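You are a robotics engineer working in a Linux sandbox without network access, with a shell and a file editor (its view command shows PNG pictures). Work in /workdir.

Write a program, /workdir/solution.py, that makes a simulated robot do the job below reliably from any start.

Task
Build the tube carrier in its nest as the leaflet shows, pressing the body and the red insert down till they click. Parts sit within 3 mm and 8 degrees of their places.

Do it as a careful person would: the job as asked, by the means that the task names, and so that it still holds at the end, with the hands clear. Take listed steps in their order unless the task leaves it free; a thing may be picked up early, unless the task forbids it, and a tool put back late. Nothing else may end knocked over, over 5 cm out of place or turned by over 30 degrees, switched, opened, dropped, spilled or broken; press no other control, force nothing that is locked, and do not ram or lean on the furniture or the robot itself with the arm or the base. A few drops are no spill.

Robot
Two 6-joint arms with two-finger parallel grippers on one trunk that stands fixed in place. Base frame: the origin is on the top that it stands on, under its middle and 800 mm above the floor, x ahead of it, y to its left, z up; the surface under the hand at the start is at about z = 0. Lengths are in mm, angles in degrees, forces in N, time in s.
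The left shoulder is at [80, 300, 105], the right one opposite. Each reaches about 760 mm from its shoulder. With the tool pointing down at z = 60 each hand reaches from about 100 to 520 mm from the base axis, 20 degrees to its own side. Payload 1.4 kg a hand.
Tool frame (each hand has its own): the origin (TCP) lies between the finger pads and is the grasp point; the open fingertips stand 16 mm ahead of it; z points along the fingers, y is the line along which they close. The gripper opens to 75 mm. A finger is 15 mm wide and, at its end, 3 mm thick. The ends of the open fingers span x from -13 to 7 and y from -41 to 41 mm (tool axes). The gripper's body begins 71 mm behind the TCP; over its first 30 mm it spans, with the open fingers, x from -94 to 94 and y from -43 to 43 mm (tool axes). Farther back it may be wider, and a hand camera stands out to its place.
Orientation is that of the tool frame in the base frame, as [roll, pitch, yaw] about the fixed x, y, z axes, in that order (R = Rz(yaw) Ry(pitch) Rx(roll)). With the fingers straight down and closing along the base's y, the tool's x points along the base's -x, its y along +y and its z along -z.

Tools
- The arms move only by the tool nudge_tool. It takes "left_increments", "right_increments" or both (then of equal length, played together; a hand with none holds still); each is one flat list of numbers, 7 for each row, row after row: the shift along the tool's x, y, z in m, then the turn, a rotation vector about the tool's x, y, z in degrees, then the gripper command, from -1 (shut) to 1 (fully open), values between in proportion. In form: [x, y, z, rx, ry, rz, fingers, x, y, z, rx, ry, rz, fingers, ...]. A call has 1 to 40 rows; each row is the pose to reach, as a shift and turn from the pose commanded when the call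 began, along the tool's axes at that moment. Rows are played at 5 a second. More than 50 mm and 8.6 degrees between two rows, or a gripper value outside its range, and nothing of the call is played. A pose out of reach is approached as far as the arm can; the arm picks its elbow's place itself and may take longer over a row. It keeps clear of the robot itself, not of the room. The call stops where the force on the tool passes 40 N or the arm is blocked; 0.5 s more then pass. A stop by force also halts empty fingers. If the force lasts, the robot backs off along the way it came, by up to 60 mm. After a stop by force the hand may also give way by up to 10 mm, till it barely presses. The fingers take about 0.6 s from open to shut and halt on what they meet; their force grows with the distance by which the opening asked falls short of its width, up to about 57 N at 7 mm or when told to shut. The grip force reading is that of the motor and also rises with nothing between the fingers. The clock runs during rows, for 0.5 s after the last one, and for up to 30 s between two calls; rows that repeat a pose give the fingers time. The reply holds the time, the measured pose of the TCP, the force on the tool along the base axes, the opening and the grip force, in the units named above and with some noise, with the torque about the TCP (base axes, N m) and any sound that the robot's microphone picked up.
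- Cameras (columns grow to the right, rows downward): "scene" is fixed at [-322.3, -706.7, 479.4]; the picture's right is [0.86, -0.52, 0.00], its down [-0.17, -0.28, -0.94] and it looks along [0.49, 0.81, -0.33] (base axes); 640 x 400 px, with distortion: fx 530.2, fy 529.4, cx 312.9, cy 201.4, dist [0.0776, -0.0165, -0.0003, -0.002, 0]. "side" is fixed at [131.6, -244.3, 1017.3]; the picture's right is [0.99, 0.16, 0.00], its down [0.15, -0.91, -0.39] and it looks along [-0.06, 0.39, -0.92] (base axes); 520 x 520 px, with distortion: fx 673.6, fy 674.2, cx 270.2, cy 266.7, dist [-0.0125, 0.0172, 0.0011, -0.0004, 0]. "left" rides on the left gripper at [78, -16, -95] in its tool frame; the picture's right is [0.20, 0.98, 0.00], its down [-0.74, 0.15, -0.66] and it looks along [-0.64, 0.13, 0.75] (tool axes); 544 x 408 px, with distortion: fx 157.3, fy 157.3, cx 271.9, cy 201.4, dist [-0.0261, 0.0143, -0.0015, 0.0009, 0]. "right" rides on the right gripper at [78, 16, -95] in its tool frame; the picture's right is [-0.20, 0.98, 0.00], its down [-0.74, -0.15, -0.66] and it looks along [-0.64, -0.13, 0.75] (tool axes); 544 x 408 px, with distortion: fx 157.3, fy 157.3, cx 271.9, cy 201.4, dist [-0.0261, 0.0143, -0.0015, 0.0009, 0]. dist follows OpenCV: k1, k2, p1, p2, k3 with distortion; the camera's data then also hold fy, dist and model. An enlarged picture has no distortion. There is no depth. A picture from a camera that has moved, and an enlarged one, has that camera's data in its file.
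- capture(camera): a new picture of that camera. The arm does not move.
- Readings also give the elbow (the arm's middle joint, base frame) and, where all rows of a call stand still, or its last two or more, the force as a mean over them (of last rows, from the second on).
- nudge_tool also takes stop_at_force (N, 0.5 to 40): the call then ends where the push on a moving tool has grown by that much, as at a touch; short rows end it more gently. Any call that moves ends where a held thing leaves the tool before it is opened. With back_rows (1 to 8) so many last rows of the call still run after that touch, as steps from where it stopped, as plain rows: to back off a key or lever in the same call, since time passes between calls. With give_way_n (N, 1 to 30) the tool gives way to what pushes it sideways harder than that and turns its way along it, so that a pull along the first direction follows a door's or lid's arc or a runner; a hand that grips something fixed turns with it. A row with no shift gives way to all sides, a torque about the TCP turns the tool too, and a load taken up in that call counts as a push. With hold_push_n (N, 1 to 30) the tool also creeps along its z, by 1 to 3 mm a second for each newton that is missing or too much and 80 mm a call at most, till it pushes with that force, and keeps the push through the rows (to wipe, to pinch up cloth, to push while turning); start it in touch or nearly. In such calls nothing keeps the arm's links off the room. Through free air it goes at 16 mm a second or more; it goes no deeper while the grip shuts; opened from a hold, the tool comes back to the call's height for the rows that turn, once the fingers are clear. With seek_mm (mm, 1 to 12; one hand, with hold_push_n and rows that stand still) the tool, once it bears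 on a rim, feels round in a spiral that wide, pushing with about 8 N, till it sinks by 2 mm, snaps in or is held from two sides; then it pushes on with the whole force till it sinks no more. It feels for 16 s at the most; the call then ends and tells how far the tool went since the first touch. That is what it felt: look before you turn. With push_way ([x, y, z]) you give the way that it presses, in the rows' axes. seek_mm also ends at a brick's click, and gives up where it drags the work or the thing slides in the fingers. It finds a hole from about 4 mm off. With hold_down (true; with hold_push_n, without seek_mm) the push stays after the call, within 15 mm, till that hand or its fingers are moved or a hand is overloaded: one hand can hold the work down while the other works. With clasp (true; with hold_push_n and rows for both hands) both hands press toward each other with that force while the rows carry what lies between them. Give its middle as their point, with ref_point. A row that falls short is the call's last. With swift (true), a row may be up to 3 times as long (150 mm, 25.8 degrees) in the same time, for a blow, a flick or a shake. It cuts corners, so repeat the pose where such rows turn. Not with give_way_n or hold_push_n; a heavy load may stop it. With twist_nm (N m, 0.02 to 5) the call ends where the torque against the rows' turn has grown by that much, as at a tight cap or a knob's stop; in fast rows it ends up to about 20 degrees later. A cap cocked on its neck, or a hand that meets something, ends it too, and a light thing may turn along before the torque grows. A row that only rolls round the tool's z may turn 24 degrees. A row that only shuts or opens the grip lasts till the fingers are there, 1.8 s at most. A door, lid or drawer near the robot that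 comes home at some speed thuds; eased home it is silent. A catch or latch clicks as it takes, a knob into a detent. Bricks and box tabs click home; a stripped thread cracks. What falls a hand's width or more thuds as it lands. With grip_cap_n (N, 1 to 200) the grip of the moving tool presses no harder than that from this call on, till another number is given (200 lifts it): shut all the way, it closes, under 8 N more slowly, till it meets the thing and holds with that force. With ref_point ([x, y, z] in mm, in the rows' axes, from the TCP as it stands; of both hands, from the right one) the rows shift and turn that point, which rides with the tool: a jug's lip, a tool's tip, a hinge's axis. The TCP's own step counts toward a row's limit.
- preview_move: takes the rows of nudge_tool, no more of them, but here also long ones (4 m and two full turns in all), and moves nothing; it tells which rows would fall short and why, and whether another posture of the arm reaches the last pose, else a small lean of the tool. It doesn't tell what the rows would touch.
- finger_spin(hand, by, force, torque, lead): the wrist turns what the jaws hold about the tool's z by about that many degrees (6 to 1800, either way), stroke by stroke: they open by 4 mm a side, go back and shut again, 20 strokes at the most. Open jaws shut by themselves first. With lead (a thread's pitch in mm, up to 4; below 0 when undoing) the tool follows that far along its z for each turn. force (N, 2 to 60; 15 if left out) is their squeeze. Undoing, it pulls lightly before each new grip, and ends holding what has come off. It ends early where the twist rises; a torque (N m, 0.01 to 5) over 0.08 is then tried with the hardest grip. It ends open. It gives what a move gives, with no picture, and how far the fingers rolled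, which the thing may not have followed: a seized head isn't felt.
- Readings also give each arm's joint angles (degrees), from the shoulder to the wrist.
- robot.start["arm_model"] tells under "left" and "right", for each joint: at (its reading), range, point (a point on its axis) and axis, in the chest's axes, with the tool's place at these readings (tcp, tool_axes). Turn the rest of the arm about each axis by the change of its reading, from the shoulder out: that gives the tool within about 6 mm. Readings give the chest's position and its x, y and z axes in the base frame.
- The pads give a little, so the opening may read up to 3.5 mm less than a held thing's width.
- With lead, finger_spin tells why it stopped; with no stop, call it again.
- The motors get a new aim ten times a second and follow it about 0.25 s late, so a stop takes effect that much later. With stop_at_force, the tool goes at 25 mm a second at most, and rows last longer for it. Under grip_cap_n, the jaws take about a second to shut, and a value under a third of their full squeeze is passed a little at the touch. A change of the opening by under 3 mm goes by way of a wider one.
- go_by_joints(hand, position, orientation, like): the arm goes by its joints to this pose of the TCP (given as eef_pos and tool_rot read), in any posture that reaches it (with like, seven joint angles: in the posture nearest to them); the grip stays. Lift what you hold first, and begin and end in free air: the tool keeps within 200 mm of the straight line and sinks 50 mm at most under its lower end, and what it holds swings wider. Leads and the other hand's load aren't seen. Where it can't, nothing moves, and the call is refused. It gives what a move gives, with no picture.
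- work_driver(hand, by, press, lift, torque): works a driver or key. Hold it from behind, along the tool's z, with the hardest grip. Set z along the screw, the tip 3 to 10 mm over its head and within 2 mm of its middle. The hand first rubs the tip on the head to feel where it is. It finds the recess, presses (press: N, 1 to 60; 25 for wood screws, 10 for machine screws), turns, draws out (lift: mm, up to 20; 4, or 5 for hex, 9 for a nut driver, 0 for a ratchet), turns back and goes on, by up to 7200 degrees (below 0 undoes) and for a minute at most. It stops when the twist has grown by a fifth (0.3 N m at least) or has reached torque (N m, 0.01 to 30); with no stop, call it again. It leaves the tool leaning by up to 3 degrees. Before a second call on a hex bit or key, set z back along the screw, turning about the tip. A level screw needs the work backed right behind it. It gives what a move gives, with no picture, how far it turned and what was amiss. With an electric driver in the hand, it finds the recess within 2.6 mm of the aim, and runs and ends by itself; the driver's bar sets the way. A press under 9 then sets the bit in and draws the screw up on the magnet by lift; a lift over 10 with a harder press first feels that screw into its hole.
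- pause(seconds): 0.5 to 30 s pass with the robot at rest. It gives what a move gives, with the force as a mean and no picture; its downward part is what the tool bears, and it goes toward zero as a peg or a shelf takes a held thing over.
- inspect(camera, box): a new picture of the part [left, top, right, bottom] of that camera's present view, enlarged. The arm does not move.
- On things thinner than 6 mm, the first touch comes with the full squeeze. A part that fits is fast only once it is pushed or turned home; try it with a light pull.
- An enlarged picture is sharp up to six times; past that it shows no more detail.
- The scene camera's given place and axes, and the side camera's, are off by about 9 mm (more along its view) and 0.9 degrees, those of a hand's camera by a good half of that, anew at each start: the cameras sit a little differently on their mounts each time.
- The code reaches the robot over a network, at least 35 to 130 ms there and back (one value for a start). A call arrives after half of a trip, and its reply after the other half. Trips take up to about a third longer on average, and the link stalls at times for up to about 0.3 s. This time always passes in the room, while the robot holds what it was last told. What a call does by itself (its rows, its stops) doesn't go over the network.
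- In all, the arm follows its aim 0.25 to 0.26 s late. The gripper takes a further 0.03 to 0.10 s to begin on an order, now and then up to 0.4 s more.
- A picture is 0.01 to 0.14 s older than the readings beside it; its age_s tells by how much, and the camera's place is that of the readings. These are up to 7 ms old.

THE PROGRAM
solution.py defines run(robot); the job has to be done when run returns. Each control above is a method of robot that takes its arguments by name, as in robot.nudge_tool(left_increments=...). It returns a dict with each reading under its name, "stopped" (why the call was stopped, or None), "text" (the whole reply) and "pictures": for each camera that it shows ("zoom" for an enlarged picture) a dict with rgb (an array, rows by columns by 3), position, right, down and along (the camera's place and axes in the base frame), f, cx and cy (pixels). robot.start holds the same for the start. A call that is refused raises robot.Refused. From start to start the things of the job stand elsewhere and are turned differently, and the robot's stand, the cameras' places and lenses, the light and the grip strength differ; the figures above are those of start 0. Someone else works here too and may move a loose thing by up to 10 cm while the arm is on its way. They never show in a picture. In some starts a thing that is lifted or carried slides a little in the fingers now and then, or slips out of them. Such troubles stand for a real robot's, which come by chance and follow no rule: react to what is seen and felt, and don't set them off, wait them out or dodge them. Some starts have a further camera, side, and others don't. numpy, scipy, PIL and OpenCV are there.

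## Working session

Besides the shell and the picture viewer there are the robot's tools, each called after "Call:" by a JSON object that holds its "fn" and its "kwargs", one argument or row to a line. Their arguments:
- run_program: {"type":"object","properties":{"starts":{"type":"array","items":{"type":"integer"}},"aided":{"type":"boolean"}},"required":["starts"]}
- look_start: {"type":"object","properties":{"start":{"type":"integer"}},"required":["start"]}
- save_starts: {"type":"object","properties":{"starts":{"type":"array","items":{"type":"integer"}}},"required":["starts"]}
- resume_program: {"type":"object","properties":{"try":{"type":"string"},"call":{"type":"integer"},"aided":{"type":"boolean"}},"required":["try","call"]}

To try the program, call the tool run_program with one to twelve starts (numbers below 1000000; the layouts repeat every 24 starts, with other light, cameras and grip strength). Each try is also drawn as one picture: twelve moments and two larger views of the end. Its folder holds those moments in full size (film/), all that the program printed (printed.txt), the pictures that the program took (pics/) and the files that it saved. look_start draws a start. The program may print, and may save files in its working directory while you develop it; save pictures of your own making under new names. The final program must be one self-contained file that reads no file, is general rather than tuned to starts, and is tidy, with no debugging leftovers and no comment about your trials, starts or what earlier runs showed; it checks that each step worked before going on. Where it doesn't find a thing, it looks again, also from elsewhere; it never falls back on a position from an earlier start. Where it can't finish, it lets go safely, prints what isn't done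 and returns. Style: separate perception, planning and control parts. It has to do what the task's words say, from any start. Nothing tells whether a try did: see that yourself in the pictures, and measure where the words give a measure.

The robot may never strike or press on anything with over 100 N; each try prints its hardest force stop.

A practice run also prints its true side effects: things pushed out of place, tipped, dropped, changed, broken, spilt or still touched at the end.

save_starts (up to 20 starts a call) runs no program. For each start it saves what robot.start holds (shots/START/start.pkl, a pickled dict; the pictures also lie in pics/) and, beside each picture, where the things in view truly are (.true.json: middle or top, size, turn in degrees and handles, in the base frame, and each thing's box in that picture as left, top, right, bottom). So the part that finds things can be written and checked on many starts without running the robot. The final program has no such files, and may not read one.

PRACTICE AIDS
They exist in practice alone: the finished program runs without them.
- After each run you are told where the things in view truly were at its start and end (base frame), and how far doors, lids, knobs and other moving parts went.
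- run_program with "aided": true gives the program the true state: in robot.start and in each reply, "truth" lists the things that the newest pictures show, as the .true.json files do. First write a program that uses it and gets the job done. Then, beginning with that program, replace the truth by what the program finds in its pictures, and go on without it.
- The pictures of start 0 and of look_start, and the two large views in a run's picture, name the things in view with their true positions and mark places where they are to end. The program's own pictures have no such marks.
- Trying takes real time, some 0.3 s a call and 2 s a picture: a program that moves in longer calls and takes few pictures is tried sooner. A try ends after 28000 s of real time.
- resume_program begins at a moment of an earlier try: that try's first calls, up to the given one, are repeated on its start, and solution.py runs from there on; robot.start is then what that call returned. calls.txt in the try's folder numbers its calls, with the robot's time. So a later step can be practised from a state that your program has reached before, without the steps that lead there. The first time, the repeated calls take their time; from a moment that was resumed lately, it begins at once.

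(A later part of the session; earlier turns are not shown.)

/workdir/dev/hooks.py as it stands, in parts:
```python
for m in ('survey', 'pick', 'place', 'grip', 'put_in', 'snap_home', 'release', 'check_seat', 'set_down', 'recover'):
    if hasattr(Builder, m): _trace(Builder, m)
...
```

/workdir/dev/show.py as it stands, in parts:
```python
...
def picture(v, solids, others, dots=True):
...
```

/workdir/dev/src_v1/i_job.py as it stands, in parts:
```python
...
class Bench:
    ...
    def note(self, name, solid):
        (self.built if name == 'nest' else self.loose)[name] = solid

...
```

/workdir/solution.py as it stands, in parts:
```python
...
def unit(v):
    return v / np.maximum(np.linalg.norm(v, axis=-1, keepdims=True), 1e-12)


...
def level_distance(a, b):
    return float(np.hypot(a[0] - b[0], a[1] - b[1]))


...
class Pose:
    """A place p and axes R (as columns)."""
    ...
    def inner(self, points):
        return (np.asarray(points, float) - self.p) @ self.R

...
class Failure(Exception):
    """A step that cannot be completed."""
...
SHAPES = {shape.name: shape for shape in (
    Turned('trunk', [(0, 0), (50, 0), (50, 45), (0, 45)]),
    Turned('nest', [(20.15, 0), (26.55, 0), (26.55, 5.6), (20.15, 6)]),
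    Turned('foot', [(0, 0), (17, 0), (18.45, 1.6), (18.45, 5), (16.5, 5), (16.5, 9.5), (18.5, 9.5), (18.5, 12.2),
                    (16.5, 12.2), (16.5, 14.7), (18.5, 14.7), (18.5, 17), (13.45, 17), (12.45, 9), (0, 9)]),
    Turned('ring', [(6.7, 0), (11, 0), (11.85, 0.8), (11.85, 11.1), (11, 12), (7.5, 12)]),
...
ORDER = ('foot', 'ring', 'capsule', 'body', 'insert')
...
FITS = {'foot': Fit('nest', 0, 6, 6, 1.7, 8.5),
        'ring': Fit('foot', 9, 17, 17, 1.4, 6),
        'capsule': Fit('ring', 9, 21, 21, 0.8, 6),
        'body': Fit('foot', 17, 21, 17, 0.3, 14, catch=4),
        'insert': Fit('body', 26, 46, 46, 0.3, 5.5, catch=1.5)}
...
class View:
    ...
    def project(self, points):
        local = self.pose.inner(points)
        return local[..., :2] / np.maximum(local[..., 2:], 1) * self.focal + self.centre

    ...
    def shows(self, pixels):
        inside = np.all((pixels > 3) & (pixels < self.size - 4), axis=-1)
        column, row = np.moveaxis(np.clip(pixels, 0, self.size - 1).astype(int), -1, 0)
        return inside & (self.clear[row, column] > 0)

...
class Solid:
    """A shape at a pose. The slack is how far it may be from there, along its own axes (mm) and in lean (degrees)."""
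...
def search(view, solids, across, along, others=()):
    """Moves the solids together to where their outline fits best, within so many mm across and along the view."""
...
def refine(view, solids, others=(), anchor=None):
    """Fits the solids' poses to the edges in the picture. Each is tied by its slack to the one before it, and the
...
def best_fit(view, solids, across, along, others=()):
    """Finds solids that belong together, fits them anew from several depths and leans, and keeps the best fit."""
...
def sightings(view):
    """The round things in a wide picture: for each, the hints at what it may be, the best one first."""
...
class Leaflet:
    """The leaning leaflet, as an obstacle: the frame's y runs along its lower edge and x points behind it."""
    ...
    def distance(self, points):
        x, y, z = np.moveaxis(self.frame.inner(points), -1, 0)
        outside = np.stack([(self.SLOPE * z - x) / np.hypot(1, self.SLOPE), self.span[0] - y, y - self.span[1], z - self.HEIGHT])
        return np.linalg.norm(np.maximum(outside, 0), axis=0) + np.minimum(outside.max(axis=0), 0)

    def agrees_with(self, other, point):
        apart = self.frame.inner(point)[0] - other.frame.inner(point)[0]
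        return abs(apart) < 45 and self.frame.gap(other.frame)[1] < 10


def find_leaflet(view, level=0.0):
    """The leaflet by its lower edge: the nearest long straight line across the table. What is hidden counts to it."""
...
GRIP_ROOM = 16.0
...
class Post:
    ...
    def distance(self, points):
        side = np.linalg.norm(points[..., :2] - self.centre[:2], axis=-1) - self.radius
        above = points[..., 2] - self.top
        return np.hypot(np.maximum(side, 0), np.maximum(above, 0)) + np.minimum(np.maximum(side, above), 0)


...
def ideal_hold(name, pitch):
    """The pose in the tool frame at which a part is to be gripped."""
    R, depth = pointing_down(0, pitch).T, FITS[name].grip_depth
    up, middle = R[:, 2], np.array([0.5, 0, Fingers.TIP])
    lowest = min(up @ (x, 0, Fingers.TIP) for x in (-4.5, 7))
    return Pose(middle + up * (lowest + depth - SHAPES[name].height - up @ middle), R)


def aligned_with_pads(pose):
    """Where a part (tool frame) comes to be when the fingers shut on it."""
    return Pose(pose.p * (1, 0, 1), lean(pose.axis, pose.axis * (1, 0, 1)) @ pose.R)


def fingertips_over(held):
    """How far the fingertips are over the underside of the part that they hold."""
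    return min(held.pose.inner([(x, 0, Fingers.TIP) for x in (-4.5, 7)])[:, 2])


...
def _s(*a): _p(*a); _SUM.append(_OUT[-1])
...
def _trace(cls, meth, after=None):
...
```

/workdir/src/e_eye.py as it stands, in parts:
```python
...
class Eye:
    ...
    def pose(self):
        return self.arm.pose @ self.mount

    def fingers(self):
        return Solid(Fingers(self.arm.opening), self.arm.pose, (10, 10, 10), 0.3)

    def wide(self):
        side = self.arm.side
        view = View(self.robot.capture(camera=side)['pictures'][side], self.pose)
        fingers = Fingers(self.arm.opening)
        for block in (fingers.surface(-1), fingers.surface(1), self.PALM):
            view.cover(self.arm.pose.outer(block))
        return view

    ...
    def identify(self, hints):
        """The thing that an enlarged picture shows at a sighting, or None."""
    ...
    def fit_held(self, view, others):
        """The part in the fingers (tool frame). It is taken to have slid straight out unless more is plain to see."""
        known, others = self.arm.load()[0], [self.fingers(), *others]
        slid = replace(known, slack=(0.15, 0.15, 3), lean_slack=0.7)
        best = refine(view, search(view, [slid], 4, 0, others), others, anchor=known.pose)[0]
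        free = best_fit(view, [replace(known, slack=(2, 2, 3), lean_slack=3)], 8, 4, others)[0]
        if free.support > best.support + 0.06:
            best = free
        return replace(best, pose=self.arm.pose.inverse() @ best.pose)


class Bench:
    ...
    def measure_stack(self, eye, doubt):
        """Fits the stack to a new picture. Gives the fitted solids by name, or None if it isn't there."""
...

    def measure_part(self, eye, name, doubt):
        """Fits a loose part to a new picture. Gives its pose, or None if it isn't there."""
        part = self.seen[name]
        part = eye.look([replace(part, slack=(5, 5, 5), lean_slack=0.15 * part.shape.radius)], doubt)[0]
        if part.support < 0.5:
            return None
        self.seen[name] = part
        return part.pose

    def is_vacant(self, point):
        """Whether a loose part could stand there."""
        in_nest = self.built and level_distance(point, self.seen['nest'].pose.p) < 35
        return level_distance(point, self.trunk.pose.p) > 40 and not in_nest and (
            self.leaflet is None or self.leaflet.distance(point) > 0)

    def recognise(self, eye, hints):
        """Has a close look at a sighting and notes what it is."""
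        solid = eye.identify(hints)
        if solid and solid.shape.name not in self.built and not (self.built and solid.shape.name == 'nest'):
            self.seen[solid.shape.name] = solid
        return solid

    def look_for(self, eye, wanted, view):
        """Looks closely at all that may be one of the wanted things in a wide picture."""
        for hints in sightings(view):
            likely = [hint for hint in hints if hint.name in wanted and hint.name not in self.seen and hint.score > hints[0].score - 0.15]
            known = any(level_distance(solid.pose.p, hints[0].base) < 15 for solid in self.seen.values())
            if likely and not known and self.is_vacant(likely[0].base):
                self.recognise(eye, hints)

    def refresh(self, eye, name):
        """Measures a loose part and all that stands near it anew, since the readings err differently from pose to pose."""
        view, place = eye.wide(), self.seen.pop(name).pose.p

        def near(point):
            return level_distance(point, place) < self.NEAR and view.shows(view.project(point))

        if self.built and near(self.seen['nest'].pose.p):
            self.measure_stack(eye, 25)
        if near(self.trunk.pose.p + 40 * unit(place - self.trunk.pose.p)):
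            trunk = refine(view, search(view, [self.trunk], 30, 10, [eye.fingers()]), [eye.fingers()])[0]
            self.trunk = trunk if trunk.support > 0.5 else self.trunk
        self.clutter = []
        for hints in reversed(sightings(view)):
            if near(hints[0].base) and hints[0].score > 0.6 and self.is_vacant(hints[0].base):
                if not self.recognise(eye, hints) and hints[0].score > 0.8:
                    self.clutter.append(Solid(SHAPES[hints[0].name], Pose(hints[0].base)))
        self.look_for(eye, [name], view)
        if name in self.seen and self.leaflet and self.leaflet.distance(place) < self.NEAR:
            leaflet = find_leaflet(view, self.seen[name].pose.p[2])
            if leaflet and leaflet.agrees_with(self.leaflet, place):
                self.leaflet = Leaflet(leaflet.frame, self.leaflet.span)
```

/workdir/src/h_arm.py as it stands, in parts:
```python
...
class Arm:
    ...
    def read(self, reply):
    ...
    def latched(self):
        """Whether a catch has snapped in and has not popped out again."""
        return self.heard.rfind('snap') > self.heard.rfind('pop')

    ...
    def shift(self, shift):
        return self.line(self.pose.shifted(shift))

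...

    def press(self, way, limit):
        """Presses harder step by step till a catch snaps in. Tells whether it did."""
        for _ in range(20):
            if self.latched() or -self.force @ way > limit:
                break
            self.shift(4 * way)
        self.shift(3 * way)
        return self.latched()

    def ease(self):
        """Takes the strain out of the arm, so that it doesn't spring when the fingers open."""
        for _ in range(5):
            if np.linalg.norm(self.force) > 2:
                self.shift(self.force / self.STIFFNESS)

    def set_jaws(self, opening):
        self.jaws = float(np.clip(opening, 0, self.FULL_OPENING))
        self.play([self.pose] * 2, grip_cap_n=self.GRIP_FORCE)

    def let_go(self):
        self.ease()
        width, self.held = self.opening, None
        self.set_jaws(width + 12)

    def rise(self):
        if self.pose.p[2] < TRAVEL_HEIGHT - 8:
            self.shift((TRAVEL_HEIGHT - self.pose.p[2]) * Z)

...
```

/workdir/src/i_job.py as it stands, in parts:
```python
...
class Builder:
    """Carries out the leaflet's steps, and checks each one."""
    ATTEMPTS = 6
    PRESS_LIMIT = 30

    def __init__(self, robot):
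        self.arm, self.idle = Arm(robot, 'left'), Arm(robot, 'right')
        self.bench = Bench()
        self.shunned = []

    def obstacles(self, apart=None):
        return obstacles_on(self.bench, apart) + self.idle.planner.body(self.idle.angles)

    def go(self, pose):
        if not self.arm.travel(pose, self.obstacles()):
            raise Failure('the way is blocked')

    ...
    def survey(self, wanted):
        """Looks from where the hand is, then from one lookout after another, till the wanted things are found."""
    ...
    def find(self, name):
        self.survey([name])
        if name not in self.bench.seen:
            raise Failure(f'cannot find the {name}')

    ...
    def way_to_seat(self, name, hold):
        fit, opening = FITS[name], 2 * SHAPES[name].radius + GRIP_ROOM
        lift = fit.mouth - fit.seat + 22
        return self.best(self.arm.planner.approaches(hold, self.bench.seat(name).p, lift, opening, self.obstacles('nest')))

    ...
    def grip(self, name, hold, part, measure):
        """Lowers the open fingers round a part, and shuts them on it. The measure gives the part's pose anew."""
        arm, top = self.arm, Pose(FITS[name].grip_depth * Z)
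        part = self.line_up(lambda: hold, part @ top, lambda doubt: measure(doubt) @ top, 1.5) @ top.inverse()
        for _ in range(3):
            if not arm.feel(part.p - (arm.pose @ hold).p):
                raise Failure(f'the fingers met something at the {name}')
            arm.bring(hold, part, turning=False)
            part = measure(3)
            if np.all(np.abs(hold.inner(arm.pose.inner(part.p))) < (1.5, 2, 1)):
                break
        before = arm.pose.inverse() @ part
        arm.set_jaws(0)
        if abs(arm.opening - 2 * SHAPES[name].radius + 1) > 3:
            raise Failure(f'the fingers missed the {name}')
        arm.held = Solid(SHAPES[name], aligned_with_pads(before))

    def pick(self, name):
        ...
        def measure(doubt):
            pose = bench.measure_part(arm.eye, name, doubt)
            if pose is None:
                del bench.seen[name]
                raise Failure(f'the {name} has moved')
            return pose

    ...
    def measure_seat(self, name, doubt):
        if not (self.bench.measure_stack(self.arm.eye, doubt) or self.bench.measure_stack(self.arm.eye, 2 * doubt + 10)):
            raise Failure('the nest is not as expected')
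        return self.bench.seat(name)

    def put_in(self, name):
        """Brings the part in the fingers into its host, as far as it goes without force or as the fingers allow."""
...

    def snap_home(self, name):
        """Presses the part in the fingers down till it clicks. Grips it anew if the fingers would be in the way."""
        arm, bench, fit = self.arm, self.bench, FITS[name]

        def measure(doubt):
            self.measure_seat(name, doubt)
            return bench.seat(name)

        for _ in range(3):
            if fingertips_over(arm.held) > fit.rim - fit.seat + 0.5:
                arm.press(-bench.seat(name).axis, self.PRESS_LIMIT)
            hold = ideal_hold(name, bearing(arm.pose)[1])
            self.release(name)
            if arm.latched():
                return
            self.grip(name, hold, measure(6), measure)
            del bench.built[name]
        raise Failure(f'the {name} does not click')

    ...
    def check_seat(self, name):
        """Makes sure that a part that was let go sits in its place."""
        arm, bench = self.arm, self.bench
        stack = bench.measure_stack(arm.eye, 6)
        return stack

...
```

```bash
cd /workdir && python - <<'E'
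p='src/e_eye.py'; s=open(p).read()
s=s.replace('''        free = best_fit(view, [replace(known, slack=(2, 2, 3), lean_slack=3)], 8, 4, others)[0]
        if free.support > best.support + 0.06:
            best = free
        return''','''        if best.support < known.support - 0.05:
            free = best_fit(view, [replace(known, slack=(2, 2, 3), lean_slack=3)], 8, 4, others)[0]
            best = free if free.support > best.support + 0.06 else best
        return''')
i=s.index('    def refresh(')
s=s[:i]+'''    def refresh(self, eye, name):
        """Measures a loose part and all that stands near it anew, since the readings err differently from pose to pose."""
        view, place = eye.wide(), self.seen[name].pose.p

        def near(point):
            return level_distance(point, place) < self.NEAR and view.shows(view.project(point))

        if not self.measure_part(eye, name, 25):
            return
        place = self.seen[name].pose.p
        if self.built and near(self.seen['nest'].pose.p):
            self.measure_stack(eye, 25)
        if near(self.trunk.pose.p + 40 * unit(place - self.trunk.pose.p)):
            trunk = Solid(SHAPES['trunk'], Pose(place[2] * Z, self.seen[name].pose.R), (10, 10, 3), 0.5)
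            trunk = refine(view, search(view, [trunk], 30, 10, [eye.fingers()]), [eye.fingers()])[0]
            self.trunk = trunk if trunk.support > 0.5 else self.trunk
        self.clutter = []
        for hints in reversed(sightings(view)):
            point = hints[0].base
            if near(point) and hints[0].score > 0.6 and self.is_vacant(point) and level_distance(point, place) > 20:
                solid = eye.identify(hints)
                if solid and solid.shape.name != name:
                    self.note(solid)
                elif hints[0].score > 0.8:
                    self.clutter.append(Solid(SHAPES[hints[0].name], Pose(point)))
        if self.leaflet and self.leaflet.distance(place) < self.NEAR:
            leaflet = find_leaflet(view, place[2])
            if leaflet and leaflet.agrees_with(self.leaflet, place):
                self.leaflet = Leaflet(leaflet.frame, self.leaflet.span)


'''
s=s.replace('''    def recognise(self, eye, hints):
        """Has a close look at a sighting and notes what it is."""
        solid = eye.identify(hints)
        if solid and solid.shape.name not in self.built and not (self.built and solid.shape.name == 'nest'):
            self.seen[solid.shape.name] = solid
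        return solid
''','''    def note(self, solid):
        if solid.shape.name not in self.built and not (self.built and solid.shape.name == 'nest'):
            self.seen[solid.shape.name] = solid
''')
s=s.replace('''            if likely and not known and self.is_vacant(likely[0].base):
                self.recognise(eye, hints)''','''            if likely and not known and self.is_vacant(likely[0].base) and (solid := eye.identify(hints)):
                self.note(solid)''')
s=s.replace('''        """Fits a loose part to a new picture. Gives its pose, or None if it isn't there."""
        part = self.seen[name]
''','''        """Fits a loose part to a new picture. Gives its pose; if it isn't there, forgets it and gives None."""
        part = self.seen.pop(name)
''')
s=s.replace('''    def measure_part(''','''    def check_seat(self, eye, name):
        """Whether the part that was put in last is seen to sit in its place."""
        stack, fit = self.measure_stack(eye, 6), FITS[name]
        return bool(stack) and stack[name].support > 0.5 and (
            np.linalg.norm(stack[fit.host].pose.inner(stack[name].pose.p)[:2]) < fit.play + 1.2)

    def measure_part(''')
open(p,'w').write(s)

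p='src/h_arm.py'; s=open(p).read()
s=s.replace('''    def press(self, way, limit):
        """Presses harder step by step till a catch snaps in. Tells whether it did."""
        for _ in range(20):
            if self.latched() or -self.force @ way > limit:
                break
            self.shift(4 * way)
        self.shift(3 * way)
        return self.latched()
''','''    def press(self, way, firm, limit):
        """Presses harder step by step, till a catch has snapped in and the push is firm, or up to a limit."""
        for _ in range(24):
            self.shift(4 * way)
            if -self.force @ way > (firm if self.latched() else limit):
                break
''')
open(p,'w').write(s)

p='src/i_job.py'; s=open(p).read()
s=s.replace("""            if pose is None:
                del bench.seen[name]
                raise""","""            if pose is None:
                raise""")
s=s.replace("arm.held = Solid(SHAPES[name], aligned_with_pads(before))","arm.held = Solid(SHAPES[name], aligned_with_pads(before), support=1.0)")
s=s.replace("""        self.shunned = []

""","""        self.shunned = []
        self.done = []

""",1)
i=s.index('    def snap_home(')
s=s[:i]+'''    def finish(self, name):
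        """Presses the part in the fingers home if it has a catch, lets it go, and checks that it sits."""
        arm, bench, fit = self.arm, self.bench, FITS[name]
        seat = bench.seat(name)
        if fit.clicks and fingertips_over(arm.held) > fit.rim - fit.seat + 0.5:
            arm.press(-seat.axis, *self.PRESS_FORCES)
        arm.let_go()
        bench.built[name] = bench.seen['nest'].pose.inner(seat.p)[:2]
        arm.shift(30 * seat.axis)
        seated = bench.check_seat(arm.eye, name)
        arm.rise()
        if not (seated or bench.check_seat(arm.eye, name) or fit.clicks and arm.latched()):
            del bench.built[name]
            raise Failure(f'the {name} does not sit in its place')
        if fit.clicks and not arm.latched():
            raise Failure(f'the {name} has not clicked')

    def place(self, name):
        arm = self.arm
        way = self.way_to_seat(name, arm.held.pose)
        self.go(way.hover)
        self.shunned.append(way.hover)
        self.measure_seat(name, 25)
        arm.heard = ''
        self.put_in(name)
        self.shunned.pop()

    def grip_in_place(self, name):
        """Takes hold of a part that is in its host but has yet to be pressed home."""
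        arm, bench = self.arm, self.bench
        way = self.best([self.way_to_seat(name, ideal_hold(name, pitch)) for pitch in arm.planner.PITCHES])
        arm.jaws = 2 * SHAPES[name].radius + GRIP_ROOM
        self.go(way.hover)
        self.shunned.append(way.hover)
        resting = Pose(FITS[name].catch * Z)
        self.grip(name, way.hold, self.measure_seat(name, 20) @ resting, lambda doubt: self.measure_seat(name, doubt) @ resting)
        del bench.built[name]

    # ---- the whole

    def add(self, name):
        self.find('nest')
        if name in self.bench.built:
            self.grip_in_place(name)
        else:
            if not self.arm.held:
                self.pick(name)
            self.place(name)
        self.finish(name)

    def recover(self):
        arm = self.arm
        arm.ease()
        if not arm.held and arm.jaws < arm.opening + 6:
            arm.set_jaws(arm.opening + 12)
        arm.rise()

    def build(self):
        self.survey(('nest', *ORDER))
        for name in ORDER:
            for attempt in range(1, self.ATTEMPTS + 1):
                try:
                    self.add(name)
                    break
                except Failure:
                    self.recover()
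                    if attempt == self.ATTEMPTS:
                        raise
            self.done.append(name)


def run(robot):
    Builder(robot).build()
'''
s=s.replace("    PRESS_LIMIT = 30\n","    PRESS_FORCES = 14, 30\n")
s=s.replace("ATTEMPTS = 6","ATTEMPTS = 4")
open(p,'w').write(s)
E
sed -i "s/'snap_home', 'release', 'check_seat'/'finish', 'grip_in_place'/" dev/hooks.py
cat >> dev/hooks.py <<'E'
_trace(Bench, 'check_seat', lambda b, r, e, n: r or _s('#%d check_seat %s False' % (_N[0], n)))
E
cat > dev/names.py <<'E'
# crude static check: global names that are used but never defined
import ast, builtins, sys
t = ast.parse(open(sys.argv[1]).read())
defined = set(dir(builtins))
for n in ast.walk(t):
    if isinstance(n, (ast.FunctionDef, ast.ClassDef)): defined.add(n.name)
    elif isinstance(n, ast.Name) and isinstance(n.ctx, ast.Store): defined.add(n.id)
    elif isinstance(n, ast.arg): defined.add(n.arg)
    elif isinstance(n, ast.alias): defined.add((n.asname or n.name).split('.')[0])
    elif isinstance(n, ast.ExceptHandler) and n.name: defined.add(n.name)
print('undefined:', {n.id for n in ast.walk(t) if isinstance(n, ast.Name) and n.id not in defined})
top = {n.name for n in t.body if isinstance(n, (ast.FunctionDef, ast.ClassDef))}
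for f in ast.walk(t):
    if isinstance(f, ast.FunctionDef):
        st = {n.id for n in ast.walk(f) if isinstance(n, ast.Name) and isinstance(n.ctx, ast.Store)} | {a.arg for a in f.args.args}
        if st & top: print('shadow', f.name, st & top)
attrs = {n.attr for n in ast.walk(t) if isinstance(n, ast.Attribute)}; names = {n.id for n in ast.walk(t) if isinstance(n, ast.Name) and isinstance(n.ctx, ast.Load)}
print('unused:', [n.name for n in ast.walk(t) if isinstance(n, ast.FunctionDef) and n.name not in attrs | names and not n.name.startswith('__')])
E
bash dev/mk.sh final && python dev/names.py solution.py; bash dev/mk.sh
```

```text
1281 solution.py
undefined: set()
unused: ['run']
1376 solution.py
```

Call:
{"fn": "run_program", "kwargs": {
  "starts": [0,1,2,3,4,5,6,7,8,9,10,11]
}}

```text
start 0: the program did not end by itself; ended at 276 s after 142 calls; force stops 0; side effects: none; picture: runs/017_start0/film.png
truly, at the start (base frame, mm): ribbed carrier foot middle [171.0, 138.0, 9.0], turned -89.0 degrees; brass ballast ring middle [175.0, -8.0, 6.0], turned 91.0 degrees; blue chip capsule middle [166.0, -45.0, 6.0], turned -113.0 degrees; numbered carrier body middle [37.0, 160.0, 15.0], turned -123.0 degrees; red funnel insert middle [216.0, 235.0, 14.0], turned 148.0 degrees; red plug middle [327.0, -327.0, 7.0], turned -90.0 degrees; carrier leaflet middle [407.0, 227.0, 133.0], turned -92.0 degrees; red plug middle [327.0, -263.0, 7.0], turned -90.0 degrees; blue plug middle [327.0, -393.0, 7.0], turned -90.0 degrees; green plug middle [327.0, -197.0, 7.0], turned -90.0 degrees; red lead middle [200.0, -295.0, 3.0]; green plug middle [327.0, -133.0, 7.0], turned -90.0 degrees; green lead middle [200.0, -165.0, 3.0]
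truly, at the end (base frame, mm): ribbed carrier foot middle [133.0, 49.0, 15.0], turned -107.0 degrees; brass ballast ring middle [179.0, -10.0, 12.0], turned 76.0 degrees; blue chip capsule middle [166.0, -45.0, 6.0], turned -113.0 degrees; numbered carrier body middle [37.0, 160.0, 15.0], turned -123.0 degrees; red funnel insert middle [216.0, 235.0, 14.0], turned 148.0 degrees; red plug middle [327.0, -327.0, 7.0], turned -90.0 degrees; red plug middle [327.0, -263.0, 7.0], turned -90.0 degrees; blue plug middle [327.0, -393.0, 7.0], turned -90.0 degrees; green plug middle [327.0, -197.0, 7.0], turned -90.0 degrees; red lead middle [200.0, -295.0, 3.0]; green plug middle [327.0, -133.0, 7.0], turned -90.0 degrees; green lead middle [200.0, -165.0, 3.0]; carrier leaflet middle [407.0, 227.0, 133.0], turned -92.0 degrees

start 1: the program ran to its end; ended at 482 s after 298 calls; force stops 0; side effects: none; picture: runs/017_start1/film.png
truly, at the start (base frame, mm): ribbed carrier foot middle [164.0, 141.0, 9.0], turned 147.0 degrees; brass ballast ring middle [288.0, 163.0, 6.0], turned -180.0 degrees; blue chip capsule middle [14.0, 114.0, 6.0], turned -116.0 degrees; numbered carrier body middle [132.0, -79.0, 15.0], turned 66.0 degrees; red funnel insert middle [250.0, 94.0, 14.0], turned 72.0 degrees; red plug middle [377.0, -327.0, 7.0], turned -90.0 degrees; red plug middle [377.0, -263.0, 7.0], turned -90.0 degrees; blue plug middle [377.0, -393.0, 7.0], turned -90.0 degrees; carrier leaflet middle [431.0, 237.0, 133.0], turned -89.0 degrees; green plug middle [377.0, -197.0, 7.0], turned -90.0 degrees; red lead middle [250.0, -295.0, 3.0]; green plug middle [377.0, -133.0, 7.0], turned -90.0 degrees; green lead middle [250.0, -165.0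, 3.0]
truly, at the end (base frame, mm): ribbed carrier foot middle [182.0, 51.0, 15.0], turned 118.0 degrees; brass ballast ring middle [182.0, 51.0, 21.0], turned -153.0 degrees; blue chip capsule middle [181.0, 51.0, 21.0], turned -119.0 degrees; numbered carrier body middle [182.0, 51.0, 38.0], turned 82.0 degrees; red funnel insert middle [182.0, 51.0, 46.0], turned 65.0 degrees; red plug middle [377.0, -327.0, 7.0], turned -90.0 degrees; red plug middle [377.0, -263.0, 7.0], turned -90.0 degrees; blue plug middle [377.0, -393.0, 7.0], turned -90.0 degrees; green plug middle [377.0, -197.0, 7.0], turned -90.0 degrees; red lead middle [250.0, -295.0, 3.0]; green plug middle [377.0, -133.0, 7.0], turned -90.0 degrees; green lead middle [250.0, -165.0, 3.0]; carrier leaflet middle [431.0, 237.0, 133.0], turned -89.0 degrees
#131 !! grip: the capsule has moved
#235 snap
#289 snap
END calls 298 pics 109 t 482 real 1777 cpu 278

start 2: the program ran to its end; ended at 562 s after 294 calls; force stops 0; side effects: none; picture: runs/017_start2/film.png
truly, at the start (base frame, mm): ribbed carrier foot middle [269.0, 397.0, 9.0], turned 20.0 degrees; brass ballast ring middle [81.0, 80.0, 6.0], turned -165.0 degrees; blue chip capsule middle [146.0, -111.0, 6.0], turned -70.0 degrees; numbered carrier body middle [80.0, 140.0, 15.0], turned -125.0 degrees; red funnel insert middle [293.0, 304.0, 14.0], turned 107.0 degrees; blue plug middle [377.0, -293.0, 7.0], turned -90.0 degrees; red plug middle [377.0, -227.0, 7.0], turned -90.0 degrees; carrier leaflet middle [454.0, 302.0, 133.0], turned -90.0 degrees; red plug middle [377.0, -163.0, 7.0], turned -90.0 degrees; red lead middle [250.0, -195.0, 3.0]; green plug middle [377.0, -97.0, 7.0], turned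 -90.0 degrees; green plug middle [377.0, -33.0, 7.0], turned -90.0 degrees; green lead middle [250.0, -65.0, 3.0]
truly, at the end (base frame, mm): ribbed carrier foot middle [183.0, 151.0, 15.0], turned -28.0 degrees; brass ballast ring middle [184.0, 151.0, 21.0], turned -171.0 degrees; blue chip capsule middle [184.0, 151.0, 21.0], turned 48.0 degrees; numbered carrier body middle [183.0, 151.0, 38.0], turned -113.0 degrees; red funnel insert middle [262.0, 208.0, 12.0], turned 29.0 degrees; blue plug middle [377.0, -293.0, 7.0], turned -90.0 degrees; red plug middle [377.0, -227.0, 7.0], turned -90.0 degrees; red plug middle [377.0, -163.0, 7.0], turned -90.0 degrees; red lead middle [250.0, -195.0, 3.0]; carrier leaflet middle [454.0, 302.0, 133.0], turned -90.0 degrees; green plug middle [377.0, -97.0, 7.0], turned -90.0 degrees; green lead middle [250.0, -65.0, 3.0]; green plug middle [377.0, -33.0, 7.0], turned -90.0 degrees
left hand): the held thing left the tool; the comma
#293 !! place: the insert is not in the fingers
~~~~~~~^^^^^^^^^^^
  File "solution.py", line 1066, in go
    if not self.arm.travel(pose, self.obstacles()):
           ~~~~~~~~~~~~~~~^^^^^^^^^^^^^^^^^^^^^^^^
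  File "solution.py", line 1044, in travel
    return path is not None and self.play(path) and (self.pose.gap(goal)[0] < 5 or self.line(goal))
                                ~~~~~~~~~^^^^^^
  File "solution.py", line 987, in play
    raise Failure(f'the {name} is not in the fingers')
<run_path>.Failure: the insert is not in the fingers

END calls 294 pics 111 t 562 real 1849 cpu 306

start 3: the program ran to its end; ended at 523 s after 306 calls; force stops 0; side effects: none; picture: runs/017_start3/film.png
truly, at the start (base frame, mm): ribbed carrier foot middle [186.0, 93.0, 9.0], turned 175.0 degrees; brass ballast ring middle [177.0, 147.0, 6.0], turned 118.0 degrees; blue chip capsule middle [196.0, -33.0, 6.0], turned 46.0 degrees; numbered carrier body middle [119.0, 175.0, 15.0], turned -113.0 degrees; red funnel insert middle [158.0, -106.0, 14.0], turned 94.0 degrees; red plug middle [327.0, -313.0, 7.0], turned -90.0 degrees; green plug middle [327.0, -247.0, 7.0], turned -90.0 degrees; red plug middle [327.0, -377.0, 7.0], turned -90.0 degrees; green plug middle [327.0, -183.0, 7.0], turned -90.0 degrees; red lead middle [200.0, -345.0, 3.0]; green lead middle [200.0, -215.0, 3.0]; blue plug middle [327.0, -443.0, 7.0], turned -90.0 degrees; carrier leaflet middle [357.0, 224.0, 133.0], turned -93.0 degrees; label roll middle [591.0, 643.0, 147.0], turned -180.0 degrees
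truly, at the end (base frame, mm): ribbed carrier foot middle [133.0, -1.0, 15.0], turned -171.0 degrees; brass ballast ring middle [133.0, -1.0, 21.0], turned 127.0 degrees; blue chip capsule middle [133.0, 0.0, 21.0], turned 17.0 degrees; numbered carrier body middle [133.0, -1.0, 38.0], turned -139.0 degrees; red funnel insert middle [133.0, -1.0, 46.0], turned -165.0 degrees; red plug middle [327.0, -313.0, 7.0], turned -90.0 degrees; green plug middle [327.0, -247.0, 7.0], turned -90.0 degrees; red plug middle [327.0, -377.0, 7.0], turned -90.0 degrees; green plug middle [327.0, -183.0, 7.0], turned -90.0 degrees; red lead middle [200.0, -345.0, 3.0]; green lead middle [200.0, -215.0, 3.0]; blue plug middle [327.0, -443.0, 7.0], turned -90.0 degrees; carrier leaflet middle [357.0, 224.0, 133.0], turned -93.0 degrees
#215 snap
#259 stopped in row 9 (left hand): the force on the tool changed by as much
#277 stopped in row 7 (left hand): the force on the tool changed by as much
#294 snap
END calls 306 pics 109 t 523 real 1872 cpu 283

start 4: the program ran to its end; ended at 700 s after 296 calls; force stops 0; side effects: none; picture: runs/017_start4/film.png
truly, at the start (base frame, mm): ribbed carrier foot middle [231.0, 44.0, 9.0], turned 74.0 degrees; brass ballast ring middle [53.0, 68.0, 6.0], turned 151.0 degrees; blue chip capsule middle [111.0, 142.0, 6.0], turned -144.0 degrees; numbered carrier body middle [222.0, 241.0, 15.0], turned 166.0 degrees; red funnel insert middle [190.0, 342.0, 14.0], turned -19.0 degrees; carrier leaflet middle [408.0, 328.0, 133.0], turned -92.0 degrees; blue plug middle [377.0, -293.0, 7.0], turned -90.0 degrees; red plug middle [377.0, -227.0, 7.0], turned -90.0 degrees; red plug middle [377.0, -163.0, 7.0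], turned -90.0 degrees; red lead middle [250.0, -195.0, 3.0]; green plug middle [377.0, -97.0, 7.0], turned -90.0 degrees; green plug middle [377.0, -33.0, 7.0], turned -90.0 degrees; green lead middle [250.0, -65.0, 3.0]
truly, at the end (base frame, mm): ribbed carrier foot middle [183.0, 149.0, 15.0], turned 87.0 degrees; brass ballast ring middle [183.0, 149.0, 21.0], turned -9.0 degrees; blue chip capsule middle [183.0, 150.0, 21.0], turned -63.0 degrees; numbered carrier body middle [183.0, 149.0, 38.0], turned -175.0 degrees; red funnel insert middle [183.0, 149.0, 46.0], turned -145.0 degrees; blue plug middle [377.0, -293.0, 7.0], turned -90.0 degrees; red plug middle [377.0, -227.0, 7.0], turned -90.0 degrees; red plug middle [377.0, -163.0, 7.0], turned -90.0 degrees; red lead middle [250.0, -195.0, 3.0]; green plug middle [377.0, -97.0, 7.0], turned -90.0 degrees; green lead middle [250.0, -65.0, 3.0]; carrier leaflet middle [408.0, 328.0, 133.0], turned -92.0 degrees; green plug middle [377.0, -33.0, 7.0], turned -90.0 degrees
#218 snap
#271 stopped in row 7 (left hand): the force on the tool changed by as much
#288 snap
END calls 296 pics 107 t 699 real 2162 cpu 283

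start 5: the program ran to its end; ended at 385 s after 247 calls; force stops 0; side effects: none; picture: runs/017_start5/film.png
truly, at the start (base frame, mm): ribbed carrier foot middle [274.0, 334.0, 9.0], turned 32.0 degrees; brass ballast ring middle [305.0, 142.0, 6.0], turned -77.0 degrees; blue chip capsule middle [268.0, 146.0, 6.0], turned 161.0 degrees; numbered carrier body middle [173.0, 244.0, 15.0], turned 56.0 degrees; red funnel insert middle [223.0, 57.0, 14.0], turned -128.0 degrees; blue plug middle [377.0, -293.0, 7.0], turned -90.0 degrees; red plug middle [377.0, -227.0, 7.0], turned -90.0 degrees; carrier leaflet middle [461.0, 305.0, 133.0], turned -89.0 degrees; red plug middle [377.0, -163.0, 7.0], turned -90.0 degrees; red lead middle [250.0, -195.0, 3.0]; green plug middle [377.0, -97.0, 7.0], turned -90.0 degrees; green plug middle [377.0, -33.0, 7.0], turned -90.0 degrees; green lead middle [250.0, -65.0, 3.0]
truly, at the end (base frame, mm): ribbed carrier foot middle [182.0, 150.0, 15.0], turned -28.0 degrees; brass ballast ring middle [182.0, 150.0, 21.0], turned -106.0 degrees; blue chip capsule middle [182.0, 149.0, 21.0], turned 147.0 degrees; numbered carrier body middle [182.0, 150.0, 38.0], turned -8.0 degrees; red funnel insert middle [182.0, 150.0, 46.0], turned -122.0 degrees; blue plug middle [377.0, -293.0, 7.0], turned -90.0 degrees; red plug middle [377.0, -227.0, 7.0], turned -90.0 degrees; red plug middle [377.0, -163.0, 7.0], turned -90.0 degrees; red lead middle [250.0, -195.0, 3.0]; green plug middle [377.0, -97.0, 7.0], turned -90.0 degrees; green lead middle [250.0, -65.0, 3.0]; green plug middle [377.0, -33.0, 7.0], turned -90.0 degrees; carrier leaflet middle [461.0, 305.0, 133.0], turned -89.0 degrees
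#188 snap
#240 snap
END calls 247 pics 87 t 385 real 1530 cpu 220

start 6: the program ran to its end; ended at 507 s after 291 calls; force stops 0; side effects: none; picture: runs/017_start6/film.png
truly, at the start (base frame, mm): ribbed carrier foot middle [0.0, 160.0, 9.0], turned 123.0 degrees; brass ballast ring middle [215.0, -45.0, 6.0], turned -23.0 degrees; blue chip capsule middle [270.0, 19.0, 6.0], turned 84.0 degrees; numbered carrier body middle [207.0, 236.0, 15.0], turned -63.0 degrees; red funnel insert middle [148.0, 182.0, 14.0], turned 129.0 degrees; red plug middle [327.0, -327.0, 7.0], turned -90.0 degrees; red plug middle [327.0, -263.0, 7.0], turned -90.0 degrees; carrier leaflet middle [404.0, 211.0, 133.0], turned -92.0 degrees; blue plug middle [327.0, -393.0, 7.0], turned -90.0 degrees; green plug middle [327.0, -197.0, 7.0], turned -90.0 degrees; red lead middle [200.0, -295.0, 3.0]; green plug middle [327.0, -133.0, 7.0], turned -90.0 degrees; green lead middle [200.0, -165.0, 3.0]
truly, at the end (base frame, mm): ribbed carrier foot middle [134.0, 50.0, 15.0], turned -148.0 degrees; brass ballast ring middle [134.0, 50.0, 21.0], turned -32.0 degrees; blue chip capsule middle [135.0, 51.0, 21.0], turned 94.0 degrees; numbered carrier body middle [134.0, 50.0, 38.0], turned -135.0 degrees; red funnel insert middle [134.0, 50.0, 46.0], turned 77.0 degrees; red plug middle [327.0, -327.0, 7.0], turned -90.0 degrees; red plug middle [327.0, -263.0, 7.0], turned -90.0 degrees; blue plug middle [327.0, -393.0, 7.0], turned -90.0 degrees; green plug middle [327.0, -197.0, 7.0], turned -90.0 degrees; red lead middle [200.0, -295.0, 3.0]; green plug middle [327.0, -133.0, 7.0], turned -90.0 degrees; green lead middle [200.0, -165.0, 3.0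]; carrier leaflet middle [404.0, 211.0, 133.0], turned -92.0 degrees
#103 check_seat ring False
#119 !! pick: cannot get over the capsule
#133 !! pick: cannot get over the capsule
#190 check_seat capsule False
#234 snap
#282 snap
END calls 291 pics 109 t 507 real 1901 cpu 304

start 7: the program ran to its end; ended at 527 s after 310 calls; force stops 0; side effects: none; picture: runs/017_start7/film.png
truly, at the start (base frame, mm): ribbed carrier foot middle [180.0, 195.0, 9.0], turned 0.0 degrees; brass ballast ring middle [148.0, -65.0, 6.0], turned 106.0 degrees; blue chip capsule middle [152.0, -128.0, 6.0], turned -4.0 degrees; numbered carrier body middle [212.0, 124.0, 15.0], turned -46.0 degrees; red funnel insert middle [243.0, 209.0, 14.0], turned 153.0 degrees; red plug middle [377.0, -327.0, 7.0], turned -90.0 degrees; red plug middle [377.0, -263.0, 7.0], turned -90.0 degrees; blue plug middle [377.0, -393.0, 7.0], turned -90.0 degrees; green plug middle [377.0, -197.0, 7.0], turned -90.0 degrees; red lead middle [250.0, -295.0, 3.0]; carrier leaflet middle [458.0, 169.0, 133.0], turned -77.0 degrees; green plug middle [377.0, -133.0, 7.0], turned -90.0 degrees; green lead middle [250.0, -165.0, 3.0]
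truly, at the end (base frame, mm): ribbed carrier foot middle [184.0, 50.0, 15.0], turned -90.0 degrees; brass ballast ring middle [184.0, 50.0, 21.0], turned 115.0 degrees; blue chip capsule middle [184.0, 51.0, 21.0], turned 90.0 degrees; numbered carrier body middle [184.0, 50.0, 38.0], turned -59.0 degrees; red funnel insert middle [184.0, 50.0, 46.0], turned 85.0 degrees; red plug middle [377.0, -327.0, 7.0], turned -90.0 degrees; red plug middle [377.0, -263.0, 7.0], turned -90.0 degrees; blue plug middle [377.0, -393.0, 7.0], turned -90.0 degrees; green plug middle [377.0, -197.0, 7.0], turned -90.0 degrees; red lead middle [250.0, -295.0, 3.0]; green plug middle [377.0, -133.0, 7.0], turned -90.0 degrees; green lead middle [250.0, -165.0, 3.0]; carrier leaflet middle [458.0, 169.0, 133.0], turned -77.0 degrees
#25 !! grip: the foot has moved
#54 !! put_in: the foot is not in the fingers
#251 snap
#302 snap
END calls 310 pics 118 t 527 real 1860 cpu 291

start 8: the program ran to its end; ended at 442 s after 281 calls; force stops 0; side effects: none; picture: runs/017_start8/film.png
truly, at the start (base frame, mm): ribbed carrier foot middle [244.0, 221.0, 9.0], turned -92.0 degrees; brass ballast ring middle [261.0, 317.0, 6.0], turned -140.0 degrees; blue chip capsule middle [79.0, -51.0, 6.0], turned -12.0 degrees; numbered carrier body middle [261.0, 87.0, 15.0], turned 161.0 degrees; red funnel insert middle [79.0, 41.0, 14.0], turned 115.0 degrees; red plug middle [377.0, -277.0, 7.0], turned -90.0 degrees; blue plug middle [377.0, -343.0, 7.0], turned -90.0 degrees; red plug middle [377.0, -213.0, 7.0], turned -90.0 degrees; carrier leaflet middle [464.0, 250.0, 133.0], turned -90.0 degrees; green plug middle [377.0, -147.0, 7.0], turned -90.0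 degrees; red lead middle [250.0, -245.0, 3.0]; green plug middle [377.0, -83.0, 7.0], turned -90.0 degrees; green lead middle [250.0, -115.0, 3.0]
truly, at the end (base frame, mm): ribbed carrier foot middle [182.0, 100.0, 15.0], turned -99.0 degrees; brass ballast ring middle [182.0, 100.0, 21.0], turned 169.0 degrees; blue chip capsule middle [183.0, 99.0, 21.0], turned 19.0 degrees; numbered carrier body middle [182.0, 100.0, 38.0], turned 149.0 degrees; red funnel insert middle [182.0, 100.0, 46.0], turned 82.0 degrees; red plug middle [377.0, -277.0, 7.0], turned -90.0 degrees; blue plug middle [377.0, -343.0, 7.0], turned -90.0 degrees; red plug middle [377.0, -213.0, 7.0], turned -90.0 degrees; green plug middle [377.0, -147.0, 7.0], turned -90.0 degrees; red lead middle [250.0, -245.0, 3.0]; green plug middle [377.0, -83.0, 7.0], turned -90.0 degrees; green lead middle [250.0, -115.0, 3.0]; carrier leaflet middle [464.0, 250.0, 133.0], turned -90.0 degrees
#217 snap
#273 snap
END calls 281 pics 95 t 442 real 1694 cpu 250

start 9: the program ran to its end; ended at 400 s after 255 calls; force stops 0; side effects: none; picture: runs/017_start9/film.png
truly, at the start (base frame, mm): ribbed carrier foot middle [234.0, 265.0, 9.0], turned 6.0 degrees; brass ballast ring middle [114.0, 115.0, 6.0], turned -86.0 degrees; blue chip capsule middle [277.0, 83.0, 6.0], turned -142.0 degrees; numbered carrier body middle [240.0, 341.0, 15.0], turned -109.0 degrees; red funnel insert middle [122.0, 202.0, 14.0], turned -88.0 degrees; blue plug middle [377.0, -293.0, 7.0], turned -90.0 degrees; red plug middle [377.0, -227.0, 7.0], turned -90.0 degrees; carrier leaflet middle [443.0, 288.0, 133.0], turned -94.0 degrees; red plug middle [377.0, -163.0, 7.0], turned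 -90.0 degrees; red lead middle [250.0, -195.0, 3.0]; green plug middle [377.0, -97.0, 7.0], turned -90.0 degrees; green plug middle [377.0, -33.0, 7.0], turned -90.0 degrees; green lead middle [250.0, -65.0, 3.0]
truly, at the end (base frame, mm): ribbed carrier foot middle [182.0, 150.0, 15.0], turned 5.0 degrees; brass ballast ring middle [182.0, 149.0, 21.0], turned -62.0 degrees; blue chip capsule middle [181.0, 150.0, 21.0], turned -118.0 degrees; numbered carrier body middle [182.0, 150.0, 38.0], turned 140.0 degrees; red funnel insert middle [182.0, 150.0, 46.0], turned -121.0 degrees; blue plug middle [377.0, -293.0, 7.0], turned -90.0 degrees; red plug middle [377.0, -227.0, 7.0], turned -90.0 degrees; red plug middle [377.0, -163.0, 7.0], turned -90.0 degrees; red lead middle [250.0, -195.0, 3.0]; green plug middle [377.0, -97.0, 7.0], turned -90.0 degrees; green lead middle [250.0, -65.0, 3.0]; green plug middle [377.0, -33.0, 7.0], turned -90.0 degrees; carrier leaflet middle [443.0, 288.0, 133.0], turned -94.0 degrees
#196 snap
#247 snap
END calls 255 pics 92 t 400 real 1597 cpu 230

start 10: the program ran to its end; ended at 240 s after 86 calls; force stops 0; side effects: none; picture: runs/017_start10/film.png
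truly, at the start (base frame, mm): ribbed carrier foot middle [279.0, 121.0, 9.0], turned -18.0 degrees; brass ballast ring middle [236.0, -23.0, 6.0], turned 100.0 degrees; blue chip capsule middle [181.0, 125.0, 6.0], turned -69.0 degrees; numbered carrier body middle [149.0, 168.0, 15.0], turned -100.0 degrees; red funnel insert middle [95.0, -59.0, 14.0], turned -55.0 degrees; red plug middle [377.0, -327.0, 7.0], turned -90.0 degrees; red plug middle [377.0, -263.0, 7.0], turned -90.0 degrees; blue plug middle [377.0, -393.0, 7.0], turned -90.0 degrees; green plug middle [377.0, -197.0, 7.0], turned -90.0 degrees; carrier leaflet middle [431.0, 216.0, 133.0], turned -90.0 degrees; red lead middle [250.0, -295.0, 3.0]; green plug middle [377.0, -133.0, 7.0], turned -90.0 degrees; green lead middle [250.0, -165.0, 3.0]
truly, at the end (base frame, mm): ribbed carrier foot middle [279.0, 121.0, 9.0], turned -18.0 degrees; brass ballast ring middle [236.0, -23.0, 6.0], turned 100.0 degrees; blue chip capsule middle [181.0, 125.0, 6.0], turned -69.0 degrees; numbered carrier body middle [149.0, 168.0, 15.0], turned -100.0 degrees; red funnel insert middle [95.0, -59.0, 14.0], turned -55.0 degrees; red plug middle [377.0, -327.0, 7.0], turned -90.0 degrees; red plug middle [377.0, -263.0, 7.0], turned -90.0 degrees; blue plug middle [377.0, -393.0, 7.0], turned -90.0 degrees; green plug middle [377.0, -197.0, 7.0], turned -90.0 degrees; carrier leaflet middle [431.0, 216.0, 133.0], turned -90.0 degrees; red lead middle [250.0, -295.0, 3.0]; green plug middle [377.0, -133.0, 7.0], turned -90.0 degrees; green lead middle [250.0, -165.0, 3.0]
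annot get over the foot
#67 !! pick: cannot get over the foot
#85 !! pick: cannot get over the foot
   _run(_Rec(robot))
    ~~~~^^^^^^^^^^^^^
  File "solution.py", line 1281, in run
    Builder(robot).build()
    ~~~~~~~~~~~~~~~~~~~~^^
  File "solution.py", line 1271, in build
    self.add(name)
    ~~~~~~~~^^^^^^
  File "solution.py", line 1255, in add
    self.pick(name)
    ~~~~~~~~~^^^^^^
  File "solution.py", line 1355, in new
    r = old(self, *a, **kw)
  File "solution.py", line 1172, in pick
    raise Failure(f'cannot get over the {name}')
<run_path>.Failure: cannot get over the foot

END calls 86 pics 64 t 240 real 1188 cpu 203

start 11: the program ran to its end; ended at 630 s after 269 calls; force stops 0; side effects: none; picture: runs/017_start11/film.png
truly, at the start (base frame, mm): ribbed carrier foot middle [83.0, 133.0, 9.0], turned 45.0 degrees; brass ballast ring middle [281.0, 145.0, 6.0], turned 92.0 degrees; blue chip capsule middle [147.0, 130.0, 6.0], turned -77.0 degrees; numbered carrier body middle [124.0, -34.0, 15.0], turned 163.0 degrees; red funnel insert middle [263.0, 240.0, 14.0], turned 13.0 degrees; red plug middle [377.0, -327.0, 7.0], turned -90.0 degrees; red plug middle [377.0, -263.0, 7.0], turned -90.0 degrees; blue plug middle [377.0, -393.0, 7.0], turned -90.0 degrees; green plug middle [377.0, -197.0, 7.0], turned -90.0 degrees; carrier leaflet middle [467.0, 238.0, 133.0], turned -76.0 degrees; red lead middle [250.0, -295.0, 3.0]; green plug middle [377.0, -133.0, 7.0], turned -90.0 degrees; green lead middle [250.0, -165.0, 3.0]
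truly, at the end (base frame, mm): ribbed carrier foot middle [184.0, 50.0, 15.0], turned 80.0 degrees; brass ballast ring middle [183.0, 50.0, 21.0], turned 62.0 degrees; blue chip capsule middle [183.0, 50.0, 21.0], turned -78.0 degrees; numbered carrier body middle [184.0, 50.0, 38.0], turned 179.0 degrees; red funnel insert middle [184.0, 50.0, 46.0], turned -35.0 degrees; red plug middle [377.0, -327.0, 7.0], turned -90.0 degrees; red plug middle [377.0, -263.0, 7.0], turned -90.0 degrees; blue plug middle [377.0, -393.0, 7.0], turned -90.0 degrees; green plug middle [377.0, -197.0, 7.0], turned -90.0 degrees; red lead middle [250.0, -295.0, 3.0]; green plug middle [377.0, -133.0, 7.0], turned -90.0 degrees; green lead middle [250.0, -165.0, 3.0]; carrier leaflet middle [467.0, 238.0, 133.0], turned -76.0 degrees
#24 !! grip: the foot has moved
#209 snap
#259 snap
END calls 269 pics 99 t 629 real 1935 cpu 252
```

```bash
cd /workdir; ls runs/017_start0 | head; cat runs/017_start0/printed.txt | tail -5; tail -12 runs/017_start0/calls.txt | cut -c1-200; echo; grep -n -v '^   #' runs/017_start10/trace.txt | cut -c1-170 | sed -n 1,36p; free -g; nproc
```

```text
calls.txt
film
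film.png
pics
printed.txt
solution.py
131 251.8 s nudge_tool
132 251.9 s capture
133 254.9 s inspect
134 256.1 s inspect
135 262.3 s nudge_tool
136 262.4 s capture
137 268.2 s nudge_tool
138 268.2 s capture
139 272.6 s nudge_tool
140 272.7 s capture
141 276.1 s nudge_tool
142 276.2 s capture

1:== survey  #0 t0
2:  mount [ 74.3 -18.  -91.4] trust 0.99
3:  #3 identify [('foot', 0.92), ('body', 0.85), ('nest', 0.64)] [269. 117.   0.] -> foot p[267.4 122.    7.3] lean[1.5 1.1] sup 0.88
5:  mount [ 74.3 -18.  -91.4] trust 0.99
6:  #6 identify [('capsule', 0.92)] [171. 123.   0.] -> capsule p[170.5 133.9  14.9] lean[ 2. -3.] sup 0.71
7:  #7 identify [('ring', 0.86), ('insert', 0.66), ('body', 0.51), ('foot', 0.51)] [222. -28.   0.] -> ring p[220.  -21.6   6.7] lean[1.8 0.8] sup 0.86
8:  #8 identify [('nest', 0.77), ('foot', 0.72), ('body', 0.69)] [172.  49.   6.] -> nest p[170.1  53.9  14.3] lean[1.8 0.7] sup 0.86
9:  #9 identify [('foot', 0.55), ('body', 0.54)] [139. 163.   0.] -> body p[141.  171.6   7.3] lean[1.9 0.9] sup 0.63
11:  mount [ 74.3 -18.  -91.4] trust 0.99
12:  #12 identify [('body', 0.91), ('foot', 0.88), ('insert', 0.85), ('ring', 0.8)] [ 83. -61.   0.] -> insert p[ 84.2 -48.8  10.5] lean[2.4 0.9] sup 0.91
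13:== survey  #12 t15
14:== pick foot #12 t15
15:== survey  #12 t15
16:  way [273.7 -40.7 105.  -49.9   0. ] clear 26
18:  #15 look foot p[278.1 123.2   3.4] lean[2.1 0.8] sup 0.93 in tool [  1.2  13.8 101.1]
19:  #16 identify [('capsule', 0.82)] [179. 130.   0.] -> capsule p[180.3 131.3   5.8] lean[0.7 0.1] sup 0.75
20:  #17 identify [('nest', 0.94), ('foot', 0.75), ('body', 0.61)] [177.  52.   6.] -> nest p[180.1  57.6  13.5] lean[2.2 0.3] sup 0.91
21:  refreshed trunk trunk p[0. 0. 0.] lean[0. 0.] sup 0.00 clutter [] leaflet [335.5 282.4   3.4]
22:  way [ 280.7  -39.1  105.  -109.9    0. ] clear 28
23:== survey  #17 t23
24:  way [ 280.7  -39.1  105.  -109.9    0. ] clear 28
26:  #20 look foot p[279.5 122.6   2.3] lean[2.7 0.8] sup 0.96 in tool [  1.   -2.4 102.5]
27:  #21 identify [('nest', 0.94), ('foot', 0.79), ('body', 0.65)] [177.  53.   6.] -> nest p[182.   56.1  12.5] lean[2.4 0.4] sup 0.93
28:  refreshed trunk trunk p[0. 0. 0.] lean[0. 0.] sup 0.00 clutter [] leaflet [338.8 288.2   2.3]
29:  way [282.6 -39.  105.  -49.9   0. ] clear 25
30:== survey  #21 t37
31:  way [282.6 -39.  105.  -49.9   0. ] clear 25
33:  #24 look foot p[278.2 124.1   3.4] lean[2.1 0.8] sup 0.95 in tool [  1.4  -0.2 101.6]
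34:  #25 identify [('capsule', 0.85)] [178. 130.   0.] -> capsule p[180.4 131.8   6.4] lean[2.2 0.5] sup 0.75
35:  #26 identify [('nest', 0.94), ('foot', 0.73), ('body', 0.61)] [177.  52.   6.] -> nest p[180.4  57.9  13.6] lean[2.1 0.6] sup 0.88
36:  refreshed trunk trunk p[0. 0. 0.] lean[0. 0.] sup 0.00 clutter [] leaflet [334.7 285.4   3.4]
37:  way [ 280.2  -39.   105.  -109.9    0. ] clear 28
38:== survey  #26 t51
39:  way [ 280.2  -39.   105.  -109.9    0. ] clear 28
41:  #29 look foot p[278.8 121.9   2.3] lean[2.6 0.8] sup 0.96 in tool [ -1.8   1.2 103. ]
42:  #30 identify [('nest', 0.95), ('foot', 0.78), ('body', 0.65)] [176.  52.   6.] -> nest p[181.2  55.6  12.4] lean[2.4 0.4] sup 0.92
               total        used        free      shared  buff/cache   available
Mem:               3           0           3           0           0           3
Swap:              0           0           0
2
```

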